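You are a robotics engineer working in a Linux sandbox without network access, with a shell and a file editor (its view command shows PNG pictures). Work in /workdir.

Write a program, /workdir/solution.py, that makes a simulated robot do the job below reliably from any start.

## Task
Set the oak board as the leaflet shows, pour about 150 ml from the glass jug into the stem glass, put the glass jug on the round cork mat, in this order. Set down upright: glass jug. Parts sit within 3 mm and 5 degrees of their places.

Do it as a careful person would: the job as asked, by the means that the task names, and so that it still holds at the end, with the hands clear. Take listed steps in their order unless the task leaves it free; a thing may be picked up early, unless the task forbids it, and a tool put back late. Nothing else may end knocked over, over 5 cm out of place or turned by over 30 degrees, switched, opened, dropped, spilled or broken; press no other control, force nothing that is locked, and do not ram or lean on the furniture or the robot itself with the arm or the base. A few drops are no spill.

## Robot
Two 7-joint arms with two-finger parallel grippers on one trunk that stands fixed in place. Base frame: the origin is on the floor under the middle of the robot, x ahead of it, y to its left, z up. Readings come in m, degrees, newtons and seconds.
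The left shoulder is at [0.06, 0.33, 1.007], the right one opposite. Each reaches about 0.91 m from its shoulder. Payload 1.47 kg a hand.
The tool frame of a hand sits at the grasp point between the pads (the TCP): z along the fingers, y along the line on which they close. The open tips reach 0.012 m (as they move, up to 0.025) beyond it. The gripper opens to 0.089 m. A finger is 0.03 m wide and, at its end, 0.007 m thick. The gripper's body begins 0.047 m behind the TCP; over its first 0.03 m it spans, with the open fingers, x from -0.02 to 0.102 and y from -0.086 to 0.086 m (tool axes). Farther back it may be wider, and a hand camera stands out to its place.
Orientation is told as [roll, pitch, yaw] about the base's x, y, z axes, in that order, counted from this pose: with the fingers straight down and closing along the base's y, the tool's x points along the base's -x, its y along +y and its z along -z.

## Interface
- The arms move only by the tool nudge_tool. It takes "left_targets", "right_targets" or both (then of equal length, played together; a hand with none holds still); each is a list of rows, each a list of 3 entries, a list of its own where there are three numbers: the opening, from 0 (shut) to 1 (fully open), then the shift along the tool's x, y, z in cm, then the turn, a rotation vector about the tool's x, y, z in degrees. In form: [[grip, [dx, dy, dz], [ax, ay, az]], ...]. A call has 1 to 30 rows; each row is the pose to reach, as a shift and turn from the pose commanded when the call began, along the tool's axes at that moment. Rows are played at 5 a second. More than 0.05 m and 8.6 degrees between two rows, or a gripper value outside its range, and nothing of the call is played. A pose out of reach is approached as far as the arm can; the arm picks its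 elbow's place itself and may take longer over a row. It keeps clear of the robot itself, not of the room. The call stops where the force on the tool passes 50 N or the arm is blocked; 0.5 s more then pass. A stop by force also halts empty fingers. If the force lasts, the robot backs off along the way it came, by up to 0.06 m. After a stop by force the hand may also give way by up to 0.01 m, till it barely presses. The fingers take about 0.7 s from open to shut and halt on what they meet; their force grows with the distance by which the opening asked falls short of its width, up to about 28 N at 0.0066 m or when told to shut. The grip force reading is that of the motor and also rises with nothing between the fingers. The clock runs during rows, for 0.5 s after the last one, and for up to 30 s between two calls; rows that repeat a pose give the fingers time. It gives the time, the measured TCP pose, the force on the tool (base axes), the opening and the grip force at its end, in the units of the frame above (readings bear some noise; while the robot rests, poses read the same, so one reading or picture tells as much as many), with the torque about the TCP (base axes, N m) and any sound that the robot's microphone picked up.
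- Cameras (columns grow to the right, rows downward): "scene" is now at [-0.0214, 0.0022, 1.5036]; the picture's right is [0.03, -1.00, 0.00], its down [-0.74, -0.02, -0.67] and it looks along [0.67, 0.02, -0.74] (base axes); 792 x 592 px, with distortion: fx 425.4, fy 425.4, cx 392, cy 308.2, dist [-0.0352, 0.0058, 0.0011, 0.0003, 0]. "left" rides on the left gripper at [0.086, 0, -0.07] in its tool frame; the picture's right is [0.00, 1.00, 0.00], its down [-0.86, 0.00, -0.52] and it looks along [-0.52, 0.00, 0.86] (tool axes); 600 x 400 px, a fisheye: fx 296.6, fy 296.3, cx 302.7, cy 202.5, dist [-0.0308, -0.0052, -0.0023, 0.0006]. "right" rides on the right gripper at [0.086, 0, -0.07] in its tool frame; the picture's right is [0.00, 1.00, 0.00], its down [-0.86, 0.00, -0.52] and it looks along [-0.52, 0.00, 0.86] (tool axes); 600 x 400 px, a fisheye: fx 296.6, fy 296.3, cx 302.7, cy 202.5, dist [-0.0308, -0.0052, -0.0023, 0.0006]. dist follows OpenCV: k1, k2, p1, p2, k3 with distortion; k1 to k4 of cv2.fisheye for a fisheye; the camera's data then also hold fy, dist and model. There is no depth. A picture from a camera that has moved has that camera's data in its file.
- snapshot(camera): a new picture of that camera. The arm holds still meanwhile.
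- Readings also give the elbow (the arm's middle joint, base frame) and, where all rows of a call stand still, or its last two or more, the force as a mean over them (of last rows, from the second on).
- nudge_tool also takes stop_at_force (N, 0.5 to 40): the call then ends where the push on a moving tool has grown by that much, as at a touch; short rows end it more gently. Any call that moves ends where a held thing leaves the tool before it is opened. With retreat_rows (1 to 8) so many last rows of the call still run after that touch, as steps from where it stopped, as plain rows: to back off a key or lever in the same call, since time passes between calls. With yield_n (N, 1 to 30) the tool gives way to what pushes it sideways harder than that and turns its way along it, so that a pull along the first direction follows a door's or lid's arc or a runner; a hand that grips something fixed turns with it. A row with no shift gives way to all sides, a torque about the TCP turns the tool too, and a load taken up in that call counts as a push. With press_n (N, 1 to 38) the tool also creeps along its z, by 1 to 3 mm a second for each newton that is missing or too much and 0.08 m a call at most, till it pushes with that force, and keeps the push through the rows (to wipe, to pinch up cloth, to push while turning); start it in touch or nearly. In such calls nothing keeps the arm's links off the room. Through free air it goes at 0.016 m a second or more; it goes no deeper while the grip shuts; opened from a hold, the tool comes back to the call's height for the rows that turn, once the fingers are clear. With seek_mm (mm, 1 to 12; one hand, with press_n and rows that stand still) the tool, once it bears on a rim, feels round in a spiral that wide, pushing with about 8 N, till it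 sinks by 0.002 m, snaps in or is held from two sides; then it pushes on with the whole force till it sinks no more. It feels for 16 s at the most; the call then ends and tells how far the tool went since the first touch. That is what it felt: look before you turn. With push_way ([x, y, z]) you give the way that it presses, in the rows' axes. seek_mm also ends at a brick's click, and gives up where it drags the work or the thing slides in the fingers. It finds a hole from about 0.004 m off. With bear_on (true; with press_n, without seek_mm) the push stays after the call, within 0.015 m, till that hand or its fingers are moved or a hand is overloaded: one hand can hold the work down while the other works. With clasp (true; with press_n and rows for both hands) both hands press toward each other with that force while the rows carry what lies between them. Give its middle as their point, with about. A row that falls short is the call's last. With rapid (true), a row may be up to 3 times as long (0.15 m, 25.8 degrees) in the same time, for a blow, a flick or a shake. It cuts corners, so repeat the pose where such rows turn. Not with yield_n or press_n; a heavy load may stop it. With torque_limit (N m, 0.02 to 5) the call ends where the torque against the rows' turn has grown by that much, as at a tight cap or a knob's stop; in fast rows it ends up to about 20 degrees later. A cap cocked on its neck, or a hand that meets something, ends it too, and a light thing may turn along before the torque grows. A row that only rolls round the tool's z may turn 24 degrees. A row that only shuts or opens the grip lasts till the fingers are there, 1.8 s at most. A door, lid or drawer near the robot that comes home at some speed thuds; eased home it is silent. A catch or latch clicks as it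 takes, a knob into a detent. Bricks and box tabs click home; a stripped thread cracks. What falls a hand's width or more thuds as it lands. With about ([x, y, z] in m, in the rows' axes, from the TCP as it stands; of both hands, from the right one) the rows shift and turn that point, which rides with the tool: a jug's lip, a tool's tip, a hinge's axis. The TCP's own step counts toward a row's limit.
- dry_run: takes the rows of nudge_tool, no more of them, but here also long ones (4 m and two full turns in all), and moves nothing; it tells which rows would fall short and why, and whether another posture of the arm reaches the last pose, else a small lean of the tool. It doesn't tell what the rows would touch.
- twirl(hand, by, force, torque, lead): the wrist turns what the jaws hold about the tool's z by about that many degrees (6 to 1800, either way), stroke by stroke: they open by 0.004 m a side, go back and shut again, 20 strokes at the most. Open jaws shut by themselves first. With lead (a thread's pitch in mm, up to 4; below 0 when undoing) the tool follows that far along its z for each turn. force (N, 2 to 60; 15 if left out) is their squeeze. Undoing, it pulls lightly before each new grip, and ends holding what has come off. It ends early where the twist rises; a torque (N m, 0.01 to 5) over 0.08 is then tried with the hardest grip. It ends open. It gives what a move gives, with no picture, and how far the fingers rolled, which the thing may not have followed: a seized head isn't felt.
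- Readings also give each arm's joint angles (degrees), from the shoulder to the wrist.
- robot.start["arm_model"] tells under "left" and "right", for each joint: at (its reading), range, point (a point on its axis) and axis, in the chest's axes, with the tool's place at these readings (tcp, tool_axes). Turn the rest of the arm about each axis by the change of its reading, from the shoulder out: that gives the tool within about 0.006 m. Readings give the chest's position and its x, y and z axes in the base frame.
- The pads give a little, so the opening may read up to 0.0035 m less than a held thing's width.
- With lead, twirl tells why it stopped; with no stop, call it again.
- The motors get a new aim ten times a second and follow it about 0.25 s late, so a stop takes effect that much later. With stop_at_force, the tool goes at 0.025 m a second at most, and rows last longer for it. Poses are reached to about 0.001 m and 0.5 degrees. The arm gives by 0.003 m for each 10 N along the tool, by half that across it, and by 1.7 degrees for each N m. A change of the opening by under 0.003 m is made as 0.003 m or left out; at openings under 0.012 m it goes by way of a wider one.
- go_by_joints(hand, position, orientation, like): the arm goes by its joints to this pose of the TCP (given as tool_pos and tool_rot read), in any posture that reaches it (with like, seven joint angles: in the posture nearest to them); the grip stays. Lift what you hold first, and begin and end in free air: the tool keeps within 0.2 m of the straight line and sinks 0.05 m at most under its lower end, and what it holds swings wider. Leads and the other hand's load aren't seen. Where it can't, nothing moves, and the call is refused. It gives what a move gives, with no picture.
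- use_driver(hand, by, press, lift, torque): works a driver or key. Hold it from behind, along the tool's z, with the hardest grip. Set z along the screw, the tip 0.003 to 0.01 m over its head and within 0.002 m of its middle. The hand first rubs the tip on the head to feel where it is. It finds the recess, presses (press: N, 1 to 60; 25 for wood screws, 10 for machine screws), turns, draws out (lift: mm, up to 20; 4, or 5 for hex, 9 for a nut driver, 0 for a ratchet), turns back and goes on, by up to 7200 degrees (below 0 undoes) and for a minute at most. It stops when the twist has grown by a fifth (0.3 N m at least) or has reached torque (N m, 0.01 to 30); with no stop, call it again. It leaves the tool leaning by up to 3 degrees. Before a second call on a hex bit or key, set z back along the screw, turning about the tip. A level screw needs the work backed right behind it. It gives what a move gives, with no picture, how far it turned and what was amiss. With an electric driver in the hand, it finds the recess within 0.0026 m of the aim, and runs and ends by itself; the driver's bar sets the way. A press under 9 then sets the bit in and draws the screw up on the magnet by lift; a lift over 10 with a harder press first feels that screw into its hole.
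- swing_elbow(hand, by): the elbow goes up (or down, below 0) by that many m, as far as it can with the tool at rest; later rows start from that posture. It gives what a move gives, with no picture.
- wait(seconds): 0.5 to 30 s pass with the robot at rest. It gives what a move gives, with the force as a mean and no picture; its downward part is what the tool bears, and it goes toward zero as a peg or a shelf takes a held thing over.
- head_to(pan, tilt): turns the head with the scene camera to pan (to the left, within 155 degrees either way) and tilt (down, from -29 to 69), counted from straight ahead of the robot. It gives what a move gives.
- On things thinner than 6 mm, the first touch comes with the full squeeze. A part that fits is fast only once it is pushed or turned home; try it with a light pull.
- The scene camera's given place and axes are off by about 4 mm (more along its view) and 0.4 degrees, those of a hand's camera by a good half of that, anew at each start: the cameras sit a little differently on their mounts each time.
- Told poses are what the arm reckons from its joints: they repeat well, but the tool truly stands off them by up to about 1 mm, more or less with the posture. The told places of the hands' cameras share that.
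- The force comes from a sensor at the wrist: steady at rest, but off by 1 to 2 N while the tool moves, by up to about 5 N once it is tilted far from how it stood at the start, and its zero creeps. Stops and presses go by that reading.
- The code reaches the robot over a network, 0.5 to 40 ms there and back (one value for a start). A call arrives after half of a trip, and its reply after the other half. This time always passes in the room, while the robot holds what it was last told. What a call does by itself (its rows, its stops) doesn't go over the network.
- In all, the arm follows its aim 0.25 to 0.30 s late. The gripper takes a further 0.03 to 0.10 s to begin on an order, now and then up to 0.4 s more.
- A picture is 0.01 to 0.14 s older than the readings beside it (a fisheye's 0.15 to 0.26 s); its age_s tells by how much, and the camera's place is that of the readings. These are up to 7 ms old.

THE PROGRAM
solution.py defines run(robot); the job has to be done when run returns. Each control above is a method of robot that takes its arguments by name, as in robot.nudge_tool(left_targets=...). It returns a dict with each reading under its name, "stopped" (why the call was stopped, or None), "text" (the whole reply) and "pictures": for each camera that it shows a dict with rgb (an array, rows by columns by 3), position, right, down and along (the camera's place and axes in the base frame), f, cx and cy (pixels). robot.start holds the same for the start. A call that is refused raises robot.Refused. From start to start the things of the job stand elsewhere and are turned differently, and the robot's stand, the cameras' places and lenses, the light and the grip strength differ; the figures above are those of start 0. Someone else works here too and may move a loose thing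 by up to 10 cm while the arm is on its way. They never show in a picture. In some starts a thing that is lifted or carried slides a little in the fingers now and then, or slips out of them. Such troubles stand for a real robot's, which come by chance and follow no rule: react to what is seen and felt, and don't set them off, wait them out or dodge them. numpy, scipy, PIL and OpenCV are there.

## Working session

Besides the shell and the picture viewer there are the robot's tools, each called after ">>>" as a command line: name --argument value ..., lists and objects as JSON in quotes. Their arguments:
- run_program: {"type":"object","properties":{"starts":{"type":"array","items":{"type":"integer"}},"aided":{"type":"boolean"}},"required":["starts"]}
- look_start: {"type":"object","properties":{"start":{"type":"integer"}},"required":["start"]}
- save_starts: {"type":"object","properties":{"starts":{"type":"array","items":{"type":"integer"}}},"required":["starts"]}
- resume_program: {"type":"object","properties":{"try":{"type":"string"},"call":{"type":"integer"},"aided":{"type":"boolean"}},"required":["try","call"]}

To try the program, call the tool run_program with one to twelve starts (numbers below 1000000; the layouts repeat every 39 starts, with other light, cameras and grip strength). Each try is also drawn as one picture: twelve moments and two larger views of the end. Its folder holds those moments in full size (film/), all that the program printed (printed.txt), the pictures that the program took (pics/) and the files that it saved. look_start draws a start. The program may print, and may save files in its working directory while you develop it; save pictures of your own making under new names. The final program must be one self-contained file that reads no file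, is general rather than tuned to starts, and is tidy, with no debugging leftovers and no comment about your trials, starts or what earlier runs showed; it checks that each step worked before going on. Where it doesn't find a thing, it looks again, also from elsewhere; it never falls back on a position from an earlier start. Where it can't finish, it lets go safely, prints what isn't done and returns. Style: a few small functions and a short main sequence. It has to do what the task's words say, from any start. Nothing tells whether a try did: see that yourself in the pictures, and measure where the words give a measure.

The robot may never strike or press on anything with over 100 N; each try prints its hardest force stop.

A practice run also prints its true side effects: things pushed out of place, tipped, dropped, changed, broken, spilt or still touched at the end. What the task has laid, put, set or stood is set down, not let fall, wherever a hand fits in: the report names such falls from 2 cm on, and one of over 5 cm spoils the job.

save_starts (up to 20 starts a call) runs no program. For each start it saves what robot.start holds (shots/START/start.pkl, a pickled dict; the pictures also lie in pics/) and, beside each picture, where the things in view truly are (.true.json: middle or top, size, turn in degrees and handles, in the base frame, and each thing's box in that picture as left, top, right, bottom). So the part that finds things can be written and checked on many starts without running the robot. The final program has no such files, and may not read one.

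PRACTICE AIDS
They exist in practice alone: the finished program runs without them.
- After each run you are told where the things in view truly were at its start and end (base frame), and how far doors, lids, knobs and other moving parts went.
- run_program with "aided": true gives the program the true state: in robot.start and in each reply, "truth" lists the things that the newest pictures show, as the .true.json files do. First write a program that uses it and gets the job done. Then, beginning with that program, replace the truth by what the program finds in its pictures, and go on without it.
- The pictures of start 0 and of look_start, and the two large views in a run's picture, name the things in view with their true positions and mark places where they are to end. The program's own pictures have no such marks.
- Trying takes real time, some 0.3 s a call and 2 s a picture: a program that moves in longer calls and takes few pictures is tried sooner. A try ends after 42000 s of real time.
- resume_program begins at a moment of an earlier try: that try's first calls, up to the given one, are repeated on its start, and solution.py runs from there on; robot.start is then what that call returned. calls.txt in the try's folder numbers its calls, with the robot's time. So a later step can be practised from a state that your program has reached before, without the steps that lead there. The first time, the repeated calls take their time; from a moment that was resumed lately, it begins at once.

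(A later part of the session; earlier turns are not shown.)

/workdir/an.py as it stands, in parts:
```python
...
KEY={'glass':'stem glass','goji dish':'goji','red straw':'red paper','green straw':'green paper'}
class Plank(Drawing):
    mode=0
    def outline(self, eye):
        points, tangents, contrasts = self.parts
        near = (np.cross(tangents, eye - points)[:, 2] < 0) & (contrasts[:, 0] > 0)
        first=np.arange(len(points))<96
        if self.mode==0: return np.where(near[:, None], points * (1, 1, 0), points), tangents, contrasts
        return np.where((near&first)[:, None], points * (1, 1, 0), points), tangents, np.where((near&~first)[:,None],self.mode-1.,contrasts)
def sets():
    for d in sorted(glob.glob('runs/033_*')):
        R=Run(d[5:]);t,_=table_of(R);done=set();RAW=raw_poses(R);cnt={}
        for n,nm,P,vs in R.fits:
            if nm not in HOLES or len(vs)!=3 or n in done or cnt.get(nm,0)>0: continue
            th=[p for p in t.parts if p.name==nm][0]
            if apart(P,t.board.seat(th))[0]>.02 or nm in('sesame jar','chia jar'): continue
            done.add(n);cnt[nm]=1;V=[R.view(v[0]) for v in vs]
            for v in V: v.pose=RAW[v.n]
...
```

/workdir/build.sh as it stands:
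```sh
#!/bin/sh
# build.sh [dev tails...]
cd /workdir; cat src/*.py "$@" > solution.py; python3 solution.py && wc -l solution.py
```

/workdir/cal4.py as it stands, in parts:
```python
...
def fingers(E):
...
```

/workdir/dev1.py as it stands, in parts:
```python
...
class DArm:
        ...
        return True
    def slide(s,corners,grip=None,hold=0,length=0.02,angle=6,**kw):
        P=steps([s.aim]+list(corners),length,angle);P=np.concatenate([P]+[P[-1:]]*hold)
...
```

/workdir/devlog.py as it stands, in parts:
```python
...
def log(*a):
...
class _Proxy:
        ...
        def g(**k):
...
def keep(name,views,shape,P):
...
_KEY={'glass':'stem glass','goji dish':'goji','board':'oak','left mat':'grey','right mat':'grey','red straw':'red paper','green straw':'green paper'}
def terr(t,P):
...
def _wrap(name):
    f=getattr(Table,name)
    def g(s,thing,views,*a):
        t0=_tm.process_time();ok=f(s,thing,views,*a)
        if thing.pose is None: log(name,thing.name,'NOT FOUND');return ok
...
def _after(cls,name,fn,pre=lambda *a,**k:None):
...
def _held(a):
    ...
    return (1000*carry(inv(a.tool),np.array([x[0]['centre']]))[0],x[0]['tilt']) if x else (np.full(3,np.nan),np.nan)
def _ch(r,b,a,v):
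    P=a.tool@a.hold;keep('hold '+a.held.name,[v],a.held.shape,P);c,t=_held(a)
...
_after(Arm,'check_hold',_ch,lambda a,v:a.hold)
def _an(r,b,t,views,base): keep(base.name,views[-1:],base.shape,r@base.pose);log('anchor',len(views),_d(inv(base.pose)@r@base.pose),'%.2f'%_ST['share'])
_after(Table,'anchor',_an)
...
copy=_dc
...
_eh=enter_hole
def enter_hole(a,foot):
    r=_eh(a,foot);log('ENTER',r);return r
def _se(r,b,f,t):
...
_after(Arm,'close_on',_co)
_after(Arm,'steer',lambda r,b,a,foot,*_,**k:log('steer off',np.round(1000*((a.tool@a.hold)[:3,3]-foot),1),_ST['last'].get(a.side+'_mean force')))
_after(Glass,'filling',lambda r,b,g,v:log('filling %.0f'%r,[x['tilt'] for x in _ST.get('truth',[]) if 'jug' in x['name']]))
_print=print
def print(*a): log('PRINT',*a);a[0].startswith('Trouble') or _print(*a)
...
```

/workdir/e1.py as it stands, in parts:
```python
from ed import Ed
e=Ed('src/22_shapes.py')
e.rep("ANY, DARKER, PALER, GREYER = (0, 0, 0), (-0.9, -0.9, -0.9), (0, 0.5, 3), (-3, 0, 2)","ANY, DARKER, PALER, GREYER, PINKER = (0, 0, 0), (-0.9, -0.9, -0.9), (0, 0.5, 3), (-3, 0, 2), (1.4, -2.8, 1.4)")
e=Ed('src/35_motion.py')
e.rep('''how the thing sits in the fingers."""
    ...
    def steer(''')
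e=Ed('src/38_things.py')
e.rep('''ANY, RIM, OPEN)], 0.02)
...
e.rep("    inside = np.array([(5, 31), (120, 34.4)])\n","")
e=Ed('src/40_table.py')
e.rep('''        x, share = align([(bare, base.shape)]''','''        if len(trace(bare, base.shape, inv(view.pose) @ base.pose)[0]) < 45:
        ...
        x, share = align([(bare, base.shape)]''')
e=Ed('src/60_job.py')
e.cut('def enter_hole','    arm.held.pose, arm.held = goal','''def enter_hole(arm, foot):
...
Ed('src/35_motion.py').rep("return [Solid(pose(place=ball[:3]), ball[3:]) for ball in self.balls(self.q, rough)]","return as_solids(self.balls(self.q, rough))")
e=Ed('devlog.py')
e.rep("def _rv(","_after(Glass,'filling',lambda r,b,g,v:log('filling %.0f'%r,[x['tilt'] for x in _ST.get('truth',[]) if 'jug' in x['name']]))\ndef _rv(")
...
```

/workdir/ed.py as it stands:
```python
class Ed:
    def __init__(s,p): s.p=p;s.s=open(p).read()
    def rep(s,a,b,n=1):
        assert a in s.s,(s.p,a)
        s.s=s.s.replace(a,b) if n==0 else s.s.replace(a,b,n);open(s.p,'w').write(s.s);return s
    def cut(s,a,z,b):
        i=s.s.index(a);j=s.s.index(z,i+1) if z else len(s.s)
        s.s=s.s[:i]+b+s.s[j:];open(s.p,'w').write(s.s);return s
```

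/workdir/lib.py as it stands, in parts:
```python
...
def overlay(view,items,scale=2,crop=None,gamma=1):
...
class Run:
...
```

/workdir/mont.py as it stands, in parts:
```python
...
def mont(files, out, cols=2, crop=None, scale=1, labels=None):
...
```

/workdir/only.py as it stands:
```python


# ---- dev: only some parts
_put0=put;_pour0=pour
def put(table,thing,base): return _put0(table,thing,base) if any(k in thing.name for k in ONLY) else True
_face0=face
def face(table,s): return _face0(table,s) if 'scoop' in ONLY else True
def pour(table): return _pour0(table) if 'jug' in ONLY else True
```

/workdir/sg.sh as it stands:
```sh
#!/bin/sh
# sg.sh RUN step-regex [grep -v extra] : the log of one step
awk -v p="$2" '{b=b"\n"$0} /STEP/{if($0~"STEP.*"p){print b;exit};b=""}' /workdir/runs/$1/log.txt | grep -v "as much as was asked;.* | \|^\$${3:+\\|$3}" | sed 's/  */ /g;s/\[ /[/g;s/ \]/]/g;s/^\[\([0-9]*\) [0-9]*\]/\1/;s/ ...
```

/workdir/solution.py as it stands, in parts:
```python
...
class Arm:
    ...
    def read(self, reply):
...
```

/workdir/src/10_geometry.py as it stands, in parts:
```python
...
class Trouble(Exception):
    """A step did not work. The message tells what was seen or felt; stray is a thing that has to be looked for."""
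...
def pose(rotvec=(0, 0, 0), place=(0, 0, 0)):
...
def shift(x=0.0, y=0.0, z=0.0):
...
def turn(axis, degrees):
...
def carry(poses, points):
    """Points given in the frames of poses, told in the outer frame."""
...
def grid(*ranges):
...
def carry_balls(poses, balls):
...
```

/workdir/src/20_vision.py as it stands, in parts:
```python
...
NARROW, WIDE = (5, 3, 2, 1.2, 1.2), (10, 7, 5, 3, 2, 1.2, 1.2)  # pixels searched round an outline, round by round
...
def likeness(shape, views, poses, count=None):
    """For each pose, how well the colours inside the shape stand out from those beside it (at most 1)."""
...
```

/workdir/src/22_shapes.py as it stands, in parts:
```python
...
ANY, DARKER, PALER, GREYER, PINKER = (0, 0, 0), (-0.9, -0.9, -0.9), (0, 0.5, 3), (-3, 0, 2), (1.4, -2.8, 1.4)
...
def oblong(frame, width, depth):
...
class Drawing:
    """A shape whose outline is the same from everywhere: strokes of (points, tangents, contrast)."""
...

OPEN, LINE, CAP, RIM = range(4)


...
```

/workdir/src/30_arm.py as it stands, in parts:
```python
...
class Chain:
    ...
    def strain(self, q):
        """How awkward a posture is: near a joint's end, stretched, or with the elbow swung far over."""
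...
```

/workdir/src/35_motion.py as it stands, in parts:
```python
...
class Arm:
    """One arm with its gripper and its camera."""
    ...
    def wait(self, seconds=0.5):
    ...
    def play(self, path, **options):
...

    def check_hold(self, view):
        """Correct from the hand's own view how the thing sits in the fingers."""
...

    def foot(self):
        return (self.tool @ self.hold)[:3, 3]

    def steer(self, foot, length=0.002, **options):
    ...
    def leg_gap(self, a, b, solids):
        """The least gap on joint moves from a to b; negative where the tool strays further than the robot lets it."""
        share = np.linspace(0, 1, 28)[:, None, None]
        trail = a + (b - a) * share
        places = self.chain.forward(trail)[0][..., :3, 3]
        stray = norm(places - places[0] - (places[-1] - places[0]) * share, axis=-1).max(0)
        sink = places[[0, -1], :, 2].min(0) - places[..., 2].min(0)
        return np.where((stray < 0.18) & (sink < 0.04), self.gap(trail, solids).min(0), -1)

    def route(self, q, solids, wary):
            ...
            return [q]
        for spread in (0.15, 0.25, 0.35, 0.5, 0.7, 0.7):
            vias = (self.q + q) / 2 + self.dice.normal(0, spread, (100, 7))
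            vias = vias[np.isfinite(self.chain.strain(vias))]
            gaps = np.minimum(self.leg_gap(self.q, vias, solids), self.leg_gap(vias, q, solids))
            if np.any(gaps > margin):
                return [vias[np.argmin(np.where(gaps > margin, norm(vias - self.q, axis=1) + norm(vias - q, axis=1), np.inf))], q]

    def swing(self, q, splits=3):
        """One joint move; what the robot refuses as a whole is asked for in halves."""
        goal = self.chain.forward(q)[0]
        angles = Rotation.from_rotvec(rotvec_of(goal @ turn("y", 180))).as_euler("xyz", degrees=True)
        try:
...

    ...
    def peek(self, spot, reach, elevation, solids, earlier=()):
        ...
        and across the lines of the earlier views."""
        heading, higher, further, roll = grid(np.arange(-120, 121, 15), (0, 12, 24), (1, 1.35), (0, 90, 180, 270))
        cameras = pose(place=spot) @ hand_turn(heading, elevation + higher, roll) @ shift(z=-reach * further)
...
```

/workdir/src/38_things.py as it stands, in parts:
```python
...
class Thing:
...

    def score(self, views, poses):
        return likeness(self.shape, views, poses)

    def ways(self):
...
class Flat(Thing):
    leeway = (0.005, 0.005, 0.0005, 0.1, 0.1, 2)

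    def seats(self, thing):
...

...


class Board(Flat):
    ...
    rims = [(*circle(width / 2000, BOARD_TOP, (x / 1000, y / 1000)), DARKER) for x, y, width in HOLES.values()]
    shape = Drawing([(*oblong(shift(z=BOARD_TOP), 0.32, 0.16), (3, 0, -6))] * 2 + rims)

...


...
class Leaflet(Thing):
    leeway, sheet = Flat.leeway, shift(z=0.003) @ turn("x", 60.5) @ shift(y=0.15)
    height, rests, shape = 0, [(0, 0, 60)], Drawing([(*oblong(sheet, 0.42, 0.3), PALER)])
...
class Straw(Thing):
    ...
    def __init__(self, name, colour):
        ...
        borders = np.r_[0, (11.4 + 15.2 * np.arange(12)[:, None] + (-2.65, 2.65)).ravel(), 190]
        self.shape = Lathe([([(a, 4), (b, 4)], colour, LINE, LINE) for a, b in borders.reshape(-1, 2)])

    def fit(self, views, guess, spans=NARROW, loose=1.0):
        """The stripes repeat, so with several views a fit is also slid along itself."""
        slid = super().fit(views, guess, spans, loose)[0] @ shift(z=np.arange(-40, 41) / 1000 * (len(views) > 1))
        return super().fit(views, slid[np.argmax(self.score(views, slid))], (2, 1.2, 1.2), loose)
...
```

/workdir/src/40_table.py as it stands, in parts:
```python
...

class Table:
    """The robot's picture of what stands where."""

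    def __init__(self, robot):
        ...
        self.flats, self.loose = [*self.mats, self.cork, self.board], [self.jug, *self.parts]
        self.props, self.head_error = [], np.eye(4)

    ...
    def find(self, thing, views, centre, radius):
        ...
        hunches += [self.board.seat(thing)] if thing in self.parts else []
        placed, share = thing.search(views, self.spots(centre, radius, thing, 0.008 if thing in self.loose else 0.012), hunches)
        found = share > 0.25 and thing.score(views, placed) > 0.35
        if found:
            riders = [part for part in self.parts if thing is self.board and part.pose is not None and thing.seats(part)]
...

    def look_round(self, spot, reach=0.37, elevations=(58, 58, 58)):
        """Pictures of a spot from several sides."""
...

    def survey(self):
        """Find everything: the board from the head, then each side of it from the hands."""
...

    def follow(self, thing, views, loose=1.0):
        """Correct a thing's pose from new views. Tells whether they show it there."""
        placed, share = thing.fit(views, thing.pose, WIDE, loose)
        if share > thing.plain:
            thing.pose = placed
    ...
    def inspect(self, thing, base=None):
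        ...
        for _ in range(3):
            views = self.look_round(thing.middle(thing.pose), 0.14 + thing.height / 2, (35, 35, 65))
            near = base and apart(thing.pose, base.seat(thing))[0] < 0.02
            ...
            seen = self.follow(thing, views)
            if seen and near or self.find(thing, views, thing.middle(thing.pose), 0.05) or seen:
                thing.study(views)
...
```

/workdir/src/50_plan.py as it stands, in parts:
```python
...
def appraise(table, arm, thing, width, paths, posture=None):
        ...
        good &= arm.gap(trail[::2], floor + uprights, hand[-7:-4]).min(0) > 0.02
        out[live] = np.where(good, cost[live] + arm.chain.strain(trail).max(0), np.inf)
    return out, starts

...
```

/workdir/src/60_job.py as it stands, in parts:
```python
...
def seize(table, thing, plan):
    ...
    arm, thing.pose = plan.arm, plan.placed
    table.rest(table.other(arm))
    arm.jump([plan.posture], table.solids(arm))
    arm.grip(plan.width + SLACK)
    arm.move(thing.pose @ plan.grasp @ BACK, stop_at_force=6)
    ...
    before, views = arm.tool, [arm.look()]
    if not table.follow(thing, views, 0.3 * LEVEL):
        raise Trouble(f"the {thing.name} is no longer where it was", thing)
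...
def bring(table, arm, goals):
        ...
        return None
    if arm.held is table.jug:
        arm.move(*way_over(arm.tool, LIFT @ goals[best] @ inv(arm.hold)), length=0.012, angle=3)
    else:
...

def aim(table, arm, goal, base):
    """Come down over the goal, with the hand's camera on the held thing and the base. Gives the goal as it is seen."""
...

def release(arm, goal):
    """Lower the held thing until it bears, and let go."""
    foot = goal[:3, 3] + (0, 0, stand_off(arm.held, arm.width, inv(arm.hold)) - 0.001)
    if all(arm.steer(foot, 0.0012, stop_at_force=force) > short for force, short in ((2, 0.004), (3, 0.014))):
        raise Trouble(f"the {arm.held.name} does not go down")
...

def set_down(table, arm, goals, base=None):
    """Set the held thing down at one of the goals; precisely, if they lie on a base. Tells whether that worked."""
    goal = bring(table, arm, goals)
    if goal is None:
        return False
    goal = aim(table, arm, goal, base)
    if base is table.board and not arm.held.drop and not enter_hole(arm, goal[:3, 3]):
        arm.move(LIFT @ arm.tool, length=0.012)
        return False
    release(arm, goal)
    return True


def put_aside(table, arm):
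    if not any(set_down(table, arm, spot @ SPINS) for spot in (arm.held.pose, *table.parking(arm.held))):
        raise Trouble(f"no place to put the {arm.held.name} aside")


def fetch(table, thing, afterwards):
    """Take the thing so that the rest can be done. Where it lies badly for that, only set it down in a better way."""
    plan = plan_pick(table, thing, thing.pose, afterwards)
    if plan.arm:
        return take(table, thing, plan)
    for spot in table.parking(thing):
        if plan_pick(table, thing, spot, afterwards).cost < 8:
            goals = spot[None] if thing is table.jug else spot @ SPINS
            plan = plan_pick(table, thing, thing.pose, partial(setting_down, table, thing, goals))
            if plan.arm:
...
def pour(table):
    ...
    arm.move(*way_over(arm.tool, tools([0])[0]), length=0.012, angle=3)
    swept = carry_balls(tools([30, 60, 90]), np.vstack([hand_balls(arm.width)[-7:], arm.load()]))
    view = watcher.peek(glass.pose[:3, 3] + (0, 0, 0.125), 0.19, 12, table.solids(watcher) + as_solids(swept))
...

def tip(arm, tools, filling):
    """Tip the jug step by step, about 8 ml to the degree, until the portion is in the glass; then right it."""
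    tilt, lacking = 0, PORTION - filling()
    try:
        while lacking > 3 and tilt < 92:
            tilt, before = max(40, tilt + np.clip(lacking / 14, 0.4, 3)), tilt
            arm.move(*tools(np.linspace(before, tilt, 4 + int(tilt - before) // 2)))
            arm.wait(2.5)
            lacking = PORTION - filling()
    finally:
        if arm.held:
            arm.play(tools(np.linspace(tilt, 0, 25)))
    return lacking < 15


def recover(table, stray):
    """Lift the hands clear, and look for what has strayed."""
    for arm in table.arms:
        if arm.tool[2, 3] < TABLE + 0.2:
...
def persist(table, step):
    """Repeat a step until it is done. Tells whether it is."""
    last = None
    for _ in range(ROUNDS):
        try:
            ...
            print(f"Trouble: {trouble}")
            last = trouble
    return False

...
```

```bash
cd /workdir && grep "^\[14\(3[6-9]\|4[0-3]\) " runs/033_start119/log.txt | cut -c1-330; grep -n "^ *14\(0[5-8]\|2[1-4]\|3[6-9]\) " runs/033_start119/calls.txt | cut -c1-150; grep "plan jug" runs/033_start119/log.txt | tail -1
```

```text
[1436 2210] steer off [ 0.2 -0.6 18.8] [1.33, -0.11, -1.01]
[1436 2210] PRINT Trouble: the jug does not go down
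[1438 2216]   nudge_tool {} None |  
[1438 2216] PRINT Trouble: the left hand fell 113 mm and 8 degrees short (out of reach)
[1439 2218]   nudge_tool {} None |  
[1439 2218] PRINT Trouble: the left hand fell 112 mm and 8 degrees short (out of reach)
[1440 2219]   nudge_tool {} None |  
[1440 2219] PRINT Trouble: the left hand fell 112 mm and 8 degrees short (out of reach)
[1441 2220]   nudge_tool {} None |  
[1441 2220] PRINT Trouble: the left hand fell 112 mm and 8 degrees short (out of reach)
[1441 2220] STEP put jug False
[1441 2220] PRINT FAILED put jug
1405:1405 2158.8 s nudge_tool
1406:1406 2165.5 s nudge_tool
1407:1407 2168.5 s nudge_tool
1408:1408 2169.8 s nudge_tool
1421:1421 2186.6 s nudge_tool
1422:1422 2188.1 s nudge_tool
1423:1423 2194.4 s nudge_tool
1424:1424 2195.8 s nudge_tool
1436:1436 2209.6 s wait
1437:1437 2212.6 s nudge_tool
1438:1438 2216.1 s nudge_tool
1439:1439 2217.5 s nudge_tool
[1351 2054] plan jug cost 3.05 left 0.072 pitch 15 camup 1.0 z 0.070 [ 41.  18. -14. 129. -93.  65. 146.] 0.8s
```

```bash
cd /workdir && python3 - <<'E'
from ed import Ed
e=Ed('src/22_shapes.py')
e.rep('''OPEN, LINE, CAP, RIM = range(4)
''','''class Plank(Drawing):
    """A slab's top edge and strokes on its top. The sides that face the eye show as a dark band under that edge."""

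    def __init__(self, edge, strokes):
        super().__init__([edge, edge, *strokes])
        self.count = len(edge[0])

    def outline(self, eye):
        points, tangents, contrasts = (part.copy() for part in self.parts)
        near = np.flatnonzero(np.cross(tangents, eye - points)[:self.count, 2] < 0)
        points[near, 2], contrasts[near + self.count] = 0, 1
        return points, tangents, contrasts


OPEN, LINE, CAP, RIM = range(4)
''')
e=Ed('src/38_things.py')
e.rep('''    shape = Drawing([(*oblong(shift(z=BOARD_TOP), 0.32, 0.16), (3, 0, -6))] * 2 + rims)''',
'''    shape = Plank((*oblong(shift(z=BOARD_TOP), 0.32, 0.16), (3, 0, -6)), rims + 3 * [rim for rim in rims if len(rim[0]) < 20])''')
e.rep('''    leeway = (0.005, 0.005, 0.0005, 0.1, 0.1, 2)
''','''    leeway, plain = (0.005, 0.005, 0.0005, 0.1, 0.1, 2), 0.2
''')
e.rep("    leeway, sheet = Flat.leeway, shift","    leeway, plain, sheet = Flat.leeway, Flat.plain, shift")
e.rep('''    def score(self, views, poses):
        return likeness(self.shape, views, poses)
''','''    def best_fit(self, views, guesses, loose=1.0):
        """The best of the fits from the guesses; the first guess is the likeliest."""
        fits = [self.fit(views, guess, WIDE, loose) for guess in guesses]
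        return max(fits, key=lambda fit: fit[1] + likeness(self.shape, views, fit[0]) / 2 + 0.03 * (fit is fits[0]))

    def score(self, views, poses):
        return likeness(self.shape, views, poses)
''')
e.rep('''for a, b in borders.reshape(-1, 2)])
''','''for a, b in borders.reshape(-1, 2)])
        inside, outside, _ = self.shape.probes  # some set the last stripes against where the next ones would be
        inside[::3, 2] = np.resize((0.0045, 0.1855), len(inside[::3]))
        outside[::3] = inside[::3] + np.sign(inside[::3, 2:] - 0.1) * (0, 0, 0.0152)
''')
e=Ed('src/35_motion.py')
e.cut('    def check_hold','    def foot','''    def slid(self, seen, slack):
        """Tell whether the held thing is seen further than slack from where it should be; if so, go by what is seen."""
        off = norm((seen - self.tool @ self.hold) @ self.held.ends_of_axis(), axis=0).max()
        if off > slack:
            self.hold = inv(self.tool) @ seen
        return off > slack

'''.replace("norm((seen - self.tool @ self.hold) @ self.held.ends_of_axis(), axis=0).max()","norm(carry(seen - self.tool @ self.hold, self.held.balls()[:, :3]), axis=1).max()"))
e.rep("(0, 12, 24), (1, 1.35), (0, 90, 180, 270))","(0, 12, 24), (1, 1.35, 1.8), (0, 90, 180, 270))")
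e=Ed('src/40_table.py')
e.rep('''class Table:
''','''LEANS = turn("z", np.arange(9) * 45) @ turn("y", 8 * np.sign(np.arange(9)))  # the ways to stand in a hole


class Table:
''')
e.rep("self.props, self.head_error = [], np.eye(4)","self.props, self.head_error, self.setbacks = [], np.eye(4), 0")
e.rep('''        placed, share = thing.search(views, self.spots''','''        views = [self.bare(view, thing) for view in views] if thing in self.flats else views
        placed, share = thing.search(views, self.spots''')
e.rep('''        found = share > 0.25 and thing.score(views, placed) > 0.35
''','''        score = thing.score(views, placed)
        found = min(share, score) > 0.22 and share + score > 0.32 + 1.35 * thing.plain
''')
e.cut('    def look_round','    def survey','''    def look_round(self, spot, reach=0.37, elevations=(58, 58, 58), base=None, thing=None):
        """Pictures of a spot from several sides; of a thing at its place on a base, they are set true by that base."""
        arm, views = self.nearest(spot), []
        self.rest(self.other(arm))
        for elevation in elevations:
            view = arm.peek(spot, reach, elevation, self.solids(arm), views)
            self.other(arm).mask(view)
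            if base:
                view.pose, view.hole = inv(self.anchor([view], base)) @ view.pose, base.hole(thing)
            views.append(view)
        return views

''')
e.cut('    def follow','        if share > thing.plain','''    def follow(self, thing, views, loose=1.0, hunches=()):
        """Correct a thing's pose from new views. Tells whether they show it there."""
        placed, share = thing.best_fit(views, (thing.pose, *hunches), loose)
''')
e.cut('            views = self.look_round(thing.middle(thing.pose), 0.14','            if seen and near or','''            near = base if base and norm((thing.pose - base.seat(thing))[:2, 3]) < 0.02 else None
            views = self.look_round(thing.middle(thing.pose), 0.14 + thing.height / 2, (35, 35, 65), near, thing)
            seen = self.follow(thing, views, hunches=base.seat(thing) @ LEANS if near and thing.props else ())
''')
e.s+='''
    def watch(self, arm, base=None):
        """Where the other hand sees the thing that the arm holds; it may have sagged and swung between the pads."""
        thing, placed = arm.held, arm.tool @ arm.hold
        views = self.look_round(placed[:3, 3], 0.14 + thing.height / 3, (20, 20, 35), base, thing)
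        sag, swing = grid((0, -0.006, -0.012), (0, -6, 6))
        seen, share = thing.best_fit(views, shift(z=sag) @ arm.tool @ turn("y", swing) @ arm.hold)
        return seen if share > thing.plain else None

    def sag(self, arm):
        """How far under its reckoned height the other hand, from where it stands, sees the held thing."""
        view, placed = self.other(arm).look(), arm.tool @ arm.hold
        arm.mask(view)
        view.hole = self.board.hole(arm.held)
        return (placed - arm.held.fit([view], placed, loose=(0.3, 0.3, 1, 0.3, 0.3, 0.3))[0])[2, 3]
'''
e.rep('def sag','def sag')
e=Ed('src/50_plan.py')
e.rep('''cost[live] + arm.chain.strain(trail).max(0), np.inf)
    return out, starts''','''cost[live] + arm.chain.strain(trail).max(0), np.inf)
    return out + arm.dice.uniform(0, 0.7 * table.setbacks, len(out)), starts  # after setbacks, other ways get their turn''')
e=Ed('src/60_job.py')
e.rep('''    if not table.follow(thing, views, 0.3 * LEVEL):''','''    if not table.follow(thing, views, 0.3 * LEVEL):''')
e.cut('def aim(','def release','''def hover(arm, goal, height):
    arm.move(shift(z=height) @ goal @ inv(arm.hold), length=0.012, stop_at_force=5)
    arm.wait()


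def aim(table, arm, goal, base):
    """Come down over the goal with the hand's camera on the base. Gives the error of that hand."""
    views = []
    for height in (0.11, 0.075, 0.04):
        hover(arm, goal, height)
        views.append(arm.look())
    return table.anchor(views, base) if base else np.eye(4)


def has_slid(table, arm, base, error=np.eye(4), slack=0.003):
    """Whether the held thing is seen further than slack from where it should be. If so, what is seen counts from now on."""
    seen = None if arm.held.drop else table.watch(arm, base)
    if seen is None or norm(carry(error @ seen - arm.tool @ arm.hold, np.outer((0, arm.held.height), (0, 0, 1))), axis=1).max() < slack:
        return False
    arm.hold = inv(arm.tool) @ error @ seen
    return True


def dip(table, arm, mouth):
    """Lower the held part a little way into its hole. Tells whether it went in.
    A firmly held part stops the hand where it meets the rim; a softly held one slides up in the fingers."""
    soft = len(arm.held.squeezes) > 1
    depth = 0.003 if soft else 0.005
    arm.steer(mouth + (0, 0, 0.003))
    before = soft and table.sag(arm)
    arm.steer(mouth - (0, 0, depth), 0.0008, stop_at_force=2.5)
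    if soft:
        arm.hold = arm.hold @ shift(z=before - table.sag(arm))
    return arm.foot()[2] < mouth[2] - depth / 2


def enter_hole(table, arm, goal, error):
    """Find the hole by dips close round the aim; the other hand aims thin parts, and the others after misses."""
    for attempt in range(3):
        if attempt or arm.held.props:
            hover(arm, goal, HOLE_DEPTH + 0.014)
            has_slid(table, arm, table.board, error, 0)
        hover(arm, goal, HOLE_DEPTH + 0.008)
        if any(dip(table, arm, spot) for spot in carry(goal @ shift(z=HOLE_DEPTH) @ turn("z", 40 * attempt), HOPS)):
            return True
    return False


''')
e.rep("((2, 0.004), (3, 0.014))","((2, 0.004), (3, 0.009))")
e.cut('def set_down','def fetch','''def set_down(table, arm, goals, base=None):
    """Set the held thing down at one of the goals; precisely, if they lie on a base. Tells whether that worked."""
    for slack in (0.003, 0.004, 0.006, 0.01):
        goal = bring(table, arm, goals)
        if goal is None:
            break
        error = aim(table, arm, goal, base)
        slid = has_slid(table, arm, base, error, slack)
        ready = not slid and (base is not table.board or arm.held.drop or enter_hole(table, arm, error @ goal, error))
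        table.rest(table.other(arm))
        if ready:
            release(arm, error @ goal)
            return True
        arm.move(shift(z=0.09) @ arm.tool, length=0.012)
        if not slid:
            break
    return False


def put_aside(table, arm):
    """Set the held thing down where it was or on a free spot; if it hangs so that nothing else will do, a little aslant."""
    spots, across = (arm.held.pose, *table.parking(arm.held)), np.radians(arm.hold[1, :3])
    if not any(set_down(table, arm, spot @ SPINS @ pose(slant * across)) for slant in (0, 5, -5, 10, -10) for spot in spots):
        raise Trouble(f"no place to put the {arm.held.name} aside")


''')
e.rep('''    swept = carry_balls(tools''','''    if has_slid(table, arm, table.board, slack=0.005):
        return False
    swept = carry_balls(tools''')
e.rep('''    if arm.held is table.jug:
        arm.move(*way_over''','''    table.rest(table.other(arm))
    if arm.held is table.jug:
        arm.move(*way_over''')
e.rep('''    last = None
    for _ in range(ROUNDS):''','''    last, table.setbacks = None, 0
    for _ in range(ROUNDS):''')
e.rep("            last = trouble\n","            last, table.setbacks = trouble, table.setbacks + 1\n")
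e.cut('def tip(','def recover','''def tip(arm, tools, filling):
    """Tip the jug until the portion is in the glass, then right it. A stream that dries up comes back
    in a gush, so the jug keeps turning all the time."""
    tilt, lacking = 0, PORTION - filling()
    try:
        while lacking > 6 and tilt < 92:
            tilt, before = max(40, tilt + 0.7), tilt
            stopped = arm.play(tools(np.linspace(before, tilt, 2 + int(tilt - before) // 2)[1:]))
            if stopped:
                raise Trouble(f"the jug can't be tipped ({stopped})")
            lacking = PORTION - filling()
    finally:
        if arm.held:
            arm.play(tools(np.linspace(tilt, 0, 25)[1:]))
    return PORTION - filling() < 20


''')
Ed('src/35_motion.py').cut('    def slid','    def foot','')
e=Ed('devlog.py')
e.rep("def g(s,thing,views,*a):\n        t0=_tm.process_time();ok=f(s,thing,views,*a)","def g(s,thing,views,*a,**k):\n        t0=_tm.process_time();ok=f(s,thing,views,*a,**k)")
e.cut("def _ch(","def _an(",'''def _wa(r,b,t,a,base=None):
    B=a.tool@a.hold;P=B if r is None else r;V=_ST['views'];keep('watch '+a.held.name,V,a.held.shape,P);c,_=_held(a)
    log('watch','UNSEEN' if r is None else np.round(1000*(P-B)[:3,3],1),'%.1fdeg'%np.degrees(norm((P-B)[:3,2])),'sh %.2f'%Thing.fit(a.held,V,P,(1.2,))[1],terr(a.held,P),'SLID' if norm(c-_ST['c0'])>2.5 else 'slid',np.round(c-_ST['c0']))
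_after(Table,'watch',_wa)
_hs=has_slid
def has_slid(*a,**k):
    r=_hs(*a,**k)
    if r and a[-1].__class__ is not int: log('ADOPT')
    return r
_dip=dip
def dip(t,a,m):
    H=a.hold;r=_dip(t,a,m);log('DIP',r,np.round(1000*(a.foot()-m),1),'slide %.1f'%(1000*(inv(H)@a.hold)[2,3]));return r
_lg=let_go
def let_go(a,P):
    t=a.held
    if 'straw' not in t.name.split(): return _lg(a,P)
    out=[]
    def see(): a.look();out.append([x['tilt'] for x in _ST.get('truth',[]) if _KEY[t.name] in x['name']])
    def pl(*x,**k): r=Arm.play(a,*x,**k);see();return r
    see();a.play=pl
    try: _lg(a,P)
    finally: del a.play;log('letgo tilts',out)
''')
e.cut("_after(Arm,'steer'","_after(Glass",'''_after(Arm,'steer',lambda r,b,a,foot,*_,**k:sys._getframe(2).f_code.co_name!='dip' and log('steer off',np.round(1000*((a.tool@a.hold)[:3,3]-foot),1),_ST['last'].get(a.side+'_mean force')))
''')
e.rep("log('filling %.0f'%r,[x['tilt'] for x in _ST.get('truth',[]) if 'jug' in x['name']])","log('filling %.0f'%r,[x['tilt'] for x in _ST.get('truth',[]) if 'jug' in x['name']],'%.1f'%_ST['t'],_ST['last'].get('left_force'))")
E
grep -n "ONLY\|def \|class " t.py | head -30; (time python3 t.py 15 2>&1 | tail -8 | cut -c1-200)
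```

```text
6:def one(n):
9:    def take2(table,thing,p):
11:    def pp2(*a): N[0]+=1;return pp(*a)
14:    if os.environ.get('ONLY'):
16:        def put2(table,thing,base):
17:            if any(k in thing.name for k in os.environ['ONLY'].split(',')): return pt(table,thing,base)
20:        if 'jug' not in os.environ['ONLY']: G['pour']=lambda t:True
15 [676s 117p cpu 143] ses:r1.2 hem:r1.2 chi:r1.2 goj:r1.2 str:r3.4 sco:r1.3 gla:l1.3 red:l2.9 TROUBLE no free way for the right arm ['put', 'set_down', 'rest', 'rest', 'reach', 'jump']
real	2m23.984s
user	2m19.449s
sys	0m4.508s
```

```bash
cd /workdir && python3 - <<'E'
from ed import Ed
e=Ed('src/35_motion.py')
e.cut("        for spread in (0.15","    def swing",'''        for spread in (0.15, 0.25, 0.35, 0.5, 0.7, 0.7):
            vias = self.q + (q - self.q) * self.dice.uniform(0, 1, (100, 1)) + self.dice.normal(0, spread, (100, 7))
            vias = vias[np.isfinite(self.chain.strain(vias)) & (self.gap(vias, solids) > margin)]
            a, b = grid(np.flatnonzero(self.leg_gap(self.q, vias, solids) > margin), np.flatnonzero(self.leg_gap(vias, q, solids) > margin))
            length = norm(vias[a] - self.q, axis=1) + norm(vias[b] - vias[a], axis=1) + norm(q - vias[b], axis=1) + 2 * (a != b)
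            pairs = np.column_stack([a, b])[np.argsort(length)[:100]]
            pairs = pairs[self.leg_gap(vias[pairs[:, 0]], vias[pairs[:, 1]], solids) > margin]
            if len(pairs):
                return [*vias[list(dict.fromkeys(pairs[0]))], q]

''')
e.rep('''        share = np.linspace(0, 1, 28)[:, None, None]
        trail = a + (b - a) * share
''','''        share = np.linspace(0, 1, 28)[:, None, None]
        trail = a + (b - a) * share
        if not trail.size:
            return np.zeros(0)
''')
E
cat t.py | head -50; (time python3 t.py 15 2 2>&1 | tail -8 | cut -c1-250)
```

```text
"""t.py [starts]: the whole job on the fake robot"""
import os;os.environ['OMP_NUM_THREADS']='1';os.environ['OPENBLAS_NUM_THREADS']='1'
import glob,sys
for _f in sorted(glob.glob('/workdir/src/*.py')): exec(compile(open(_f).read(),_f,'exec'))
exec(open('fake.py').read())
def one(n):
    import io,contextlib,traceback
    G=globals();stub(n);r=Fake(n);t0=time.time();out=io.StringIO();tk=take;pp=plan_pick;N=[0]
    def take2(table,thing,p):
        print('%s%s:%s%.1f%s'%(thing.name[:3],'(%d)'%N[0] if N[0]>1 else '',p.arm.side[0],p.cost,'' if p.width==thing.holds[0].width else '*'),end=' ');N[0]=0;return tk(table,thing,p)
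    def pp2(*a): N[0]+=1;return pp(*a)
    G['take']=take2;G['plan_pick']=pp2;G['tip']=lambda *a:True
    G['persist']=lambda table,step:any(step() for _ in range(8))
    if os.environ.get('ONLY'):
        pt=put
        def put2(table,thing,base):
            if any(k in thing.name for k in os.environ['ONLY'].split(',')): return pt(table,thing,base)
            thing.pose=base.seat(thing);return True
        G['put']=put2
        if 'jug' not in os.environ['ONLY']: G['pour']=lambda t:True
    with contextlib.redirect_stdout(out):
        try: run(r)
        except Trouble as e: print('TROUBLE',e,[f.name for f in traceback.extract_tb(e.__traceback__)][4:])
        except Exception as e: print('CRASH',repr(e)[:100],[(f.name,f.lineno) for f in traceback.extract_tb(e.__traceback__)][-3:])
    return '%d [%.0fs %dp cpu %.0f] '%(n,r.t,r.pics,time.time()-t0)+out.getvalue().strip().replace('Done.','')
if __name__=='__main__':
    from multiprocessing import Pool
    for l in Pool(2,maxtasksperchild=1).imap(one,[int(a) for a in sys.argv[1:]] or range(39)): print(l,flush=True)
15 [989s 165p cpu 88] ses:r1.2 hem:r1.2 chi:r1.2 goj:r1.2 str:r3.4 sco:r1.3 gla:l1.3 red:l2.9 gre:l1.5 jug(3):l3.0 jug:l3.0 
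2 [1010s 165p cpu 89] ses:r1.2 hem:r1.3 chi:r1.3 goj:r1.2 str:l3.9 sco:r1.3 gla:l1.6 red:l3.1 gre:l1.5 jug(5):l2.9* jug:l5.2 
real	1m29.735s
user	2m53.355s
sys	0m3.210s
```

```bash
cd /workdir; echo "ONLY=('scoop','straw','glass','jug');ROUNDS=6" > o.py; ./build.sh only.py o.py devlog.py; python3 -c "exec(open('solution.py').read())"
```

```text
1705 solution.py
```

>>> run_program --starts '[127,119,132]' --aided true

```text
start 127: the program ran to its end; ended at 261 s after 156 calls; force stops 0; side effects: serve scoop is still touched; picture: runs/034_start127/film.png
truly, at the start (base frame, m): oak board middle [0.642, -0.036, 0.752], turned -89.0 degrees; stem glass middle [0.713, 0.386, 0.833], turned 3.0 degrees; jar of sesame seeds middle [0.594, -0.41, 0.79], turned 103.0 degrees; jar of hemp seeds middle [0.339, -0.477, 0.76], turned 98.0 degrees; jar of chia seeds middle [0.597, -0.288, 0.79], turned 116.0 degrees; covered dish of goji berries middle [0.524, -0.309, 0.77], turned -69.0 degrees; garnish strawberry middle [0.618, -0.465, 0.761], turned -89.0 degrees; wooden seed scoop middle [0.436, -0.373, 0.762], turned 94.0 degrees; red paper straw middle [0.663, 0.221, 0.759], turned 93.0 degrees; green paper straw middle [0.661, 0.261, 0.759], turned 93.0 degrees; glass jug middle [0.579, 0.378, 0.808], turned 93.0 degrees; round cork mat top [0.441, 0.014, 0.748], turned -99.0 degrees
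truly, at the end (base frame, m): oak board middle [0.642, -0.036, 0.752], turned -89.0 degrees; stem glass middle [0.713, 0.386, 0.833], turned 3.0 degrees; jar of sesame seeds middle [0.59, -0.41, 0.79], turned 103.0 degrees; jar of hemp seeds middle [0.339, -0.477, 0.76], turned 98.0 degrees; jar of chia seeds middle [0.593, -0.288, 0.79], turned 116.0 degrees; covered dish of goji berries middle [0.52, -0.309, 0.77], turned -69.0 degrees; garnish strawberry middle [0.606, -0.088, 0.763], turned -179.0 degrees; wooden seed scoop middle [0.604, -0.033, 0.834], turned 0.0 degrees; red paper straw middle [0.663, 0.221, 0.759], turned 93.0 degrees; green paper straw middle [0.661, 0.261, 0.759], turned 93.0 degrees; glass jug middle [0.579, 0.378, 0.808], turned 93.0 degrees; round cork mat top [0.441, 0.014, 0.748], turned -99.0 degrees; round cork mat middle [0.441, 0.014, 0.744], turned -99.0 degrees; serving leaflet middle [0.85, -0.04, 0.873], turned -90.0 degrees; dark grey board middle [0.657, 0.322, 0.749], turned 3.0 degrees; dark grey board middle [0.525, -0.393, 0.749], turned -84.0 degrees
CRASH TypeError('enter_hole() takes 2 positional arguments but 4 were given')

start 119: the program ran to its end; ended at 220 s after 127 calls; force stops 0; side effects: serve scoop is still touched; picture: runs/034_start119/film.png
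truly, at the start (base frame, m): oak board middle [0.731, 0.051, 0.752], turned -88.0 degrees; stem glass middle [0.646, 0.323, 0.833], turned -158.0 degrees; jar of sesame seeds middle [0.634, -0.211, 0.79], turned -2.0 degrees; jar of hemp seeds middle [0.595, -0.068, 0.76], turned 178.0 degrees; jar of chia seeds middle [0.7, -0.25, 0.79], turned -90.0 degrees; covered dish of goji berries middle [0.54, -0.383, 0.767], turned -72.0 degrees; garnish strawberry middle [0.662, -0.151, 0.761], turned -148.0 degrees; wooden seed scoop middle [0.53, -0.221, 0.762], turned 89.0 degrees; red paper straw middle [0.642, 0.495, 0.759], turned -68.0 degrees; green paper straw middle [0.657, 0.458, 0.759], turned -68.0 degrees; glass jug middle [0.771, 0.373, 0.808], turned -68.0 degrees; round cork mat top [0.554, 0.029, 0.748], turned -110.0 degrees
truly, at the end (base frame, m): oak board middle [0.731, 0.051, 0.752], turned -88.0 degrees; stem glass middle [0.646, 0.323, 0.833], turned -158.0 degrees; jar of sesame seeds middle [0.634, -0.211, 0.79], turned -2.0 degrees; jar of hemp seeds middle [0.595, -0.068, 0.76], turned 178.0 degrees; jar of chia seeds middle [0.7, -0.25, 0.79], turned -90.0 degrees; covered dish of goji berries middle [0.54, -0.383, 0.767], turned -72.0 degrees; garnish strawberry middle [0.694, -0.002, 0.763], turned -26.0 degrees; wooden seed scoop middle [0.693, 0.054, 0.834], turned 5.0 degrees; red paper straw middle [0.642, 0.495, 0.759], turned -68.0 degrees; green paper straw middle [0.657, 0.458, 0.759], turned -68.0 degrees; glass jug middle [0.771, 0.373, 0.808], turned -68.0 degrees; round cork mat top [0.554, 0.029, 0.748], turned -110.0 degrees; round cork mat middle [0.554, 0.029, 0.744], turned -110.0 degrees; serving leaflet middle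 [0.95, -0.04, 0.873], turned -88.0 degrees; dark grey board middle [0.62, -0.25, 0.749], turned -90.0 degrees; dark grey board middle [0.68, 0.401, 0.749], turned -158.0 degrees
CRASH TypeError('enter_hole() takes 2 positional arguments but 4 were given')

start 132: the program ran to its end; ended at 870 s after 578 calls; force stops 0; side effects: serve glass is still touched; picture: runs/034_start132/film.png
truly, at the start (base frame, m): oak board middle [0.569, 0.011, 0.752], turned -87.0 degrees; stem glass middle [0.469, 0.448, 0.833], turned 53.0 degrees; jar of sesame seeds middle [0.525, -0.335, 0.79], turned 147.0 degrees; jar of hemp seeds middle [0.535, -0.263, 0.79], turned -73.0 degrees; jar of chia seeds middle [0.393, -0.388, 0.79], turned 32.0 degrees; covered dish of goji berries middle [0.447, -0.275, 0.77], turned -115.0 degrees; garnish strawberry middle [0.409, -0.179, 0.761], turned 92.0 degrees; wooden seed scoop middle [0.375, -0.268, 0.762], turned 90.0 degrees; red paper straw middle [0.561, 0.303, 0.759], turned 143.0 degrees; green paper straw middle [0.529, 0.327, 0.759], turned 143.0 degrees; glass jug middle [0.387, 0.341, 0.808], turned 143.0 degrees; round cork mat top [0.388, 0.014, 0.748], turned -75.0 degrees
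truly, at the end (base frame, m): oak board middle [0.569, 0.011, 0.752], turned -87.0 degrees; stem glass middle [0.566, 0.113, 0.876], turned 41.0 degrees; jar of sesame seeds middle [0.525, -0.335, 0.79], turned 147.0 degrees; jar of hemp seeds middle [0.535, -0.263, 0.79], turned -73.0 degrees; jar of chia seeds middle [0.393, -0.388, 0.79], turned 32.0 degrees; covered dish of goji berries middle [0.447, -0.275, 0.77], turned -115.0 degrees; garnish strawberry middle [0.533, -0.04, 0.763], turned -138.0 degrees; wooden seed scoop middle [0.386, 0.008, 0.757], turned 64.0 degrees; red paper straw middle [0.561, 0.303, 0.759], turned 143.0 degrees; green paper straw middle [0.529, 0.327, 0.759], turned 143.0 degrees; glass jug middle [0.387, 0.341, 0.808], turned 143.0 degrees; round cork mat top [0.388, 0.014, 0.748], turned -75.0 degrees; round cork mat middle [0.388, 0.014, 0.744], turned -75.0 degrees; serving leaflet middle [0.779, -0.002, 0.873], turned -90.0 degrees; dark grey board middle [0.48, 0.364, 0.749], turned 53.0 degrees; dark grey board middle [0.466, -0.294, 0.749], turned -88.0 degrees
FAILED face scoop
CRASH TypeError('enter_hole() takes 2 positional arguments but 4 were given')
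```

```bash
cd /workdir && python3 - <<'E'
from ed import Ed
Ed('devlog.py').rep("def enter_hole(a,foot):\n    r=_eh(a,foot)","def enter_hole(*a):\n    r=_eh(*a)")
E
W=125 ./sg.sh 034_start132 "face" "squeeze\|anchor 1\|closed\|steer" | head -24; grep "watch\|Trouble" runs/034_start1{27,19}/log.txt | cut -c15-190| sed 's/  */ /g'; grep "watch" runs/034_start132/log.txt | tail -2 | sed 's/  */ /g'
```

```text
92 follow scoop + 0.80 0.75 err [-0.5 1. -0.5] tilt 94.0/95
92 find scoop + 0.80 0.76 err [-0.5 1.2 -0.5] tilt 94.1/95
92 plan scoop cost 2.08 right 0.012 pitch 15 camup -1.0 z 0.028 [-1. -25. 0. 152. 23. 56. -106.]
99 follow scoop + 0.58 0.77 err [-0.6 0.7 -0.5] tilt 94.1/95
125 watch [-1.9 -1.5 -1.3] 2.0deg sh 0.85 err [-1.1 0. -0.6] tilt 94.5/96 slid [1. -1. 1.]
146 follow scoop False 0.01 0.20 err [2.5 6.5 4.3] tilt 95.0/86
146 find scoop False 0.01 0.20 err [2.5 6.5 4.3] tilt 95.0/86
159 find scoop False -0.02 0.27 err [2.5 6.5 4.3] tilt 95.0/86
171 find scoop False -0.14 0.27 err [2.5 6.5 4.3] tilt 95.0/86
183 find scoop False -0.15 0.33 err [2.5 6.5 4.3] tilt 95.0/86
195 find scoop False 0.14 0.23 err [2.5 6.5 4.3] tilt 95.0/86
195 T: the scoop is nowhere to be seen
205 follow scoop False 0.06 0.22 err [2.5 6.5 4.3] tilt 95.0/86
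205 find scoop False 0.06 0.22 err [2.5 6.5 4.3] tilt 95.0/86
217 find scoop False -0.04 0.29 err [2.5 6.5 4.3] tilt 95.0/86
229 find scoop + 0.50 0.51 err [128.8 304.7 3.4] tilt 91.6/86
238 follow scoop False 0.37 0.25 err [128.8 304.7 3.4] tilt 91.6/86
238 find scoop False 0.37 0.25 err [128.8 304.7 3.4] tilt 91.6/86
250 find scoop False 0.43 0.39 err [128.8 304.7 3.4] tilt 91.6/86
262 find scoop + 0.42 0.59 err [190.6 322.7 4.5] tilt 89.9/86
272 follow scoop False 0.25 0.29 err [190.6 322.7 4.5] tilt 89.9/86
272 find scoop False 0.25 0.29 err [190.6 322.7 4.5] tilt 89.9/86
284 find scoop False 0.31 0.45 err [190.6 322.7 4.5] tilt 89.9/86
296 find scoop False 0.32 0.55 err [190.6 322.7 4.5] tilt 89.9/86
127/log.txt:[107 190] PRINT Trouble: the fingers did not find the scoop
127/log.txt:[156 261] watch [ 0.3 -0.2 -1.6] 1.4deg sh 0.77 err [0.6 1.7 0.5] tilt 1.6/0 slid [ 1. -0. 2.]
119/log.txt:[127 220] watch [ 0.5 0.5 -0.5] 0.4deg sh 0.55 err [1.3 0.8 0.8] tilt 0.6/1 slid [ 1. 0. -1.]
[125 231] watch [-1.9 -1.5 -1.3] 2.0deg sh 0.85 err [-1.1 0. -0.6] tilt 94.5/96 slid [ 1. -1. 1.]
[578 870] watch [1.6 1.7 0.8] 1.0deg sh 0.46 err [-0.3 0.2 -0.3] tilt 1.1/0 slid [ 0. 0. -1.]
```

```bash
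cd /workdir; python3 show.py 034_start132 x2.5 146:scoop; W=150 ./sg.sh 034_start127 "xx" | head -0; grep -B9 -A6 "did not find" runs/034_start127/log.txt | sed 's/  */ /g' | cut -c1-140
```

```text
[87 151] anchor 1 [ 0.3 -0.4 0.3] [-0. -0. -0.] 0.83
[87 151] follow strawberry True score 0.40 share 0.51 err [ 0.7 -0.1 -0.7] tilt 5.0/0 0.0s
[87 151] SEATS strawberry [-1. 1.6 -0.9] [ 0.1 0. 99.2] err [-0.3 1.3 -0.1] tilt 0.1/0
[87 151] STEP put strawberry True
[96 162] follow scoop True score 0.71 share 0.73 err [ 0. -0.4 -0.4] tilt 94.3/95 0.0s
[96 162] find scoop True score 0.71 share 0.73 err [ 0. -0.4 -0.4] tilt 94.2/95 0.7s
[96 162] plan scoop cost 1.28 right 0.012 pitch 55 camup -0.6 z 0.050 [ -54. 32. 22. 104. 27. 94. -128.] 0.2s
[102 175] follow scoop True score 0.57 share 0.72 err [ 0.1 -0.6 -0.4] tilt 94.2/95 0.0s
[105 186] squeeze asked 0.0 got 15.6 F 27.9
[107 190] PRINT Trouble: the fingers did not find the scoop
[112 198] MOVED jar of sesame seeds [-4. 0. 0.] since 102 tilt 0
[112 198] MOVED jar of chia seeds [-4. 0. 0.] since 102 tilt 0
[112 198] MOVED covered dish of goji berries [-4. 0. 0.] since 102 tilt 0
[120 210] follow scoop True score 0.72 share 0.73 err [ 0.3 -1. -0.3] tilt 94.3/94 0.0s
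[120 210] find scoop True score 0.72 share 0.73 err [ 0.3 -1. -0.3] tilt 94.3/94 0.7s
[120 210] plan scoop cost 1.52 right 0.012 pitch 55 camup -0.6 z 0.046 [ -57. 23. 20. 116. 35. 87. -145.] 0.2s
```

View /workdir/v/a.png

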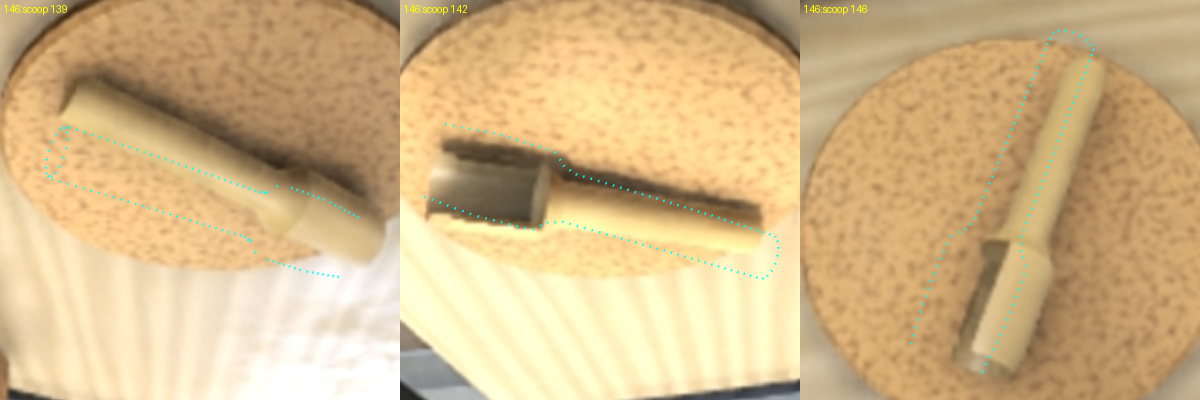

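```bash
cd /workdir && cat > pr.py <<'E'
from lib import *
R=Run('034_start127');F=[f for f in R.fits if f[1]=='scoop'];P0=F[0][2];ims=[];lab=[]
print([(f[0],(1000*f[2][:3,3]).round(1)) for f in F[:5]],P0[:3,2])
heading = np.degrees(np.arctan2(P0[1, 2], P0[0, 2]))
def boxes(P): return [(Drawing([(*oblong(shift(z=.01),.01,.022),ANY)]),shift(*(P @ shift(z=z))[:2, 3], TABLE + 0.01) @ turn("z", heading)) for z in (.015,.05)]
f=[f for f in F if f[0]==96][0]
for n in [v[0] for v in f[3]]+[102]:
    v=R.view(n);ims.append(overlay(v,boxes(f[2]),5,190,.6));lab.append(str(n))
mont(ims,'v/a.png',4,labels=lab)
E
python3 pr.py; sed -n '103,107p' runs/034_start127/calls.txt
```

```text
[(29, array([ 431.1, -327.3,  764.9])), (96, array([ 431.1, -327.7,  765. ])), (96, array([ 431.1, -327.7,  765. ])), (102, array([ 430.6, -327.9,  765. ])), (120, array([ 430.3, -328.2,  765.1]))] [ 0.09  -0.994 -0.067]
103 178.9 s nudge_tool
104 184.8 s nudge_tool
105 185.8 s wait
106 187.2 s nudge_tool
107 189.7 s nudge_tool
```

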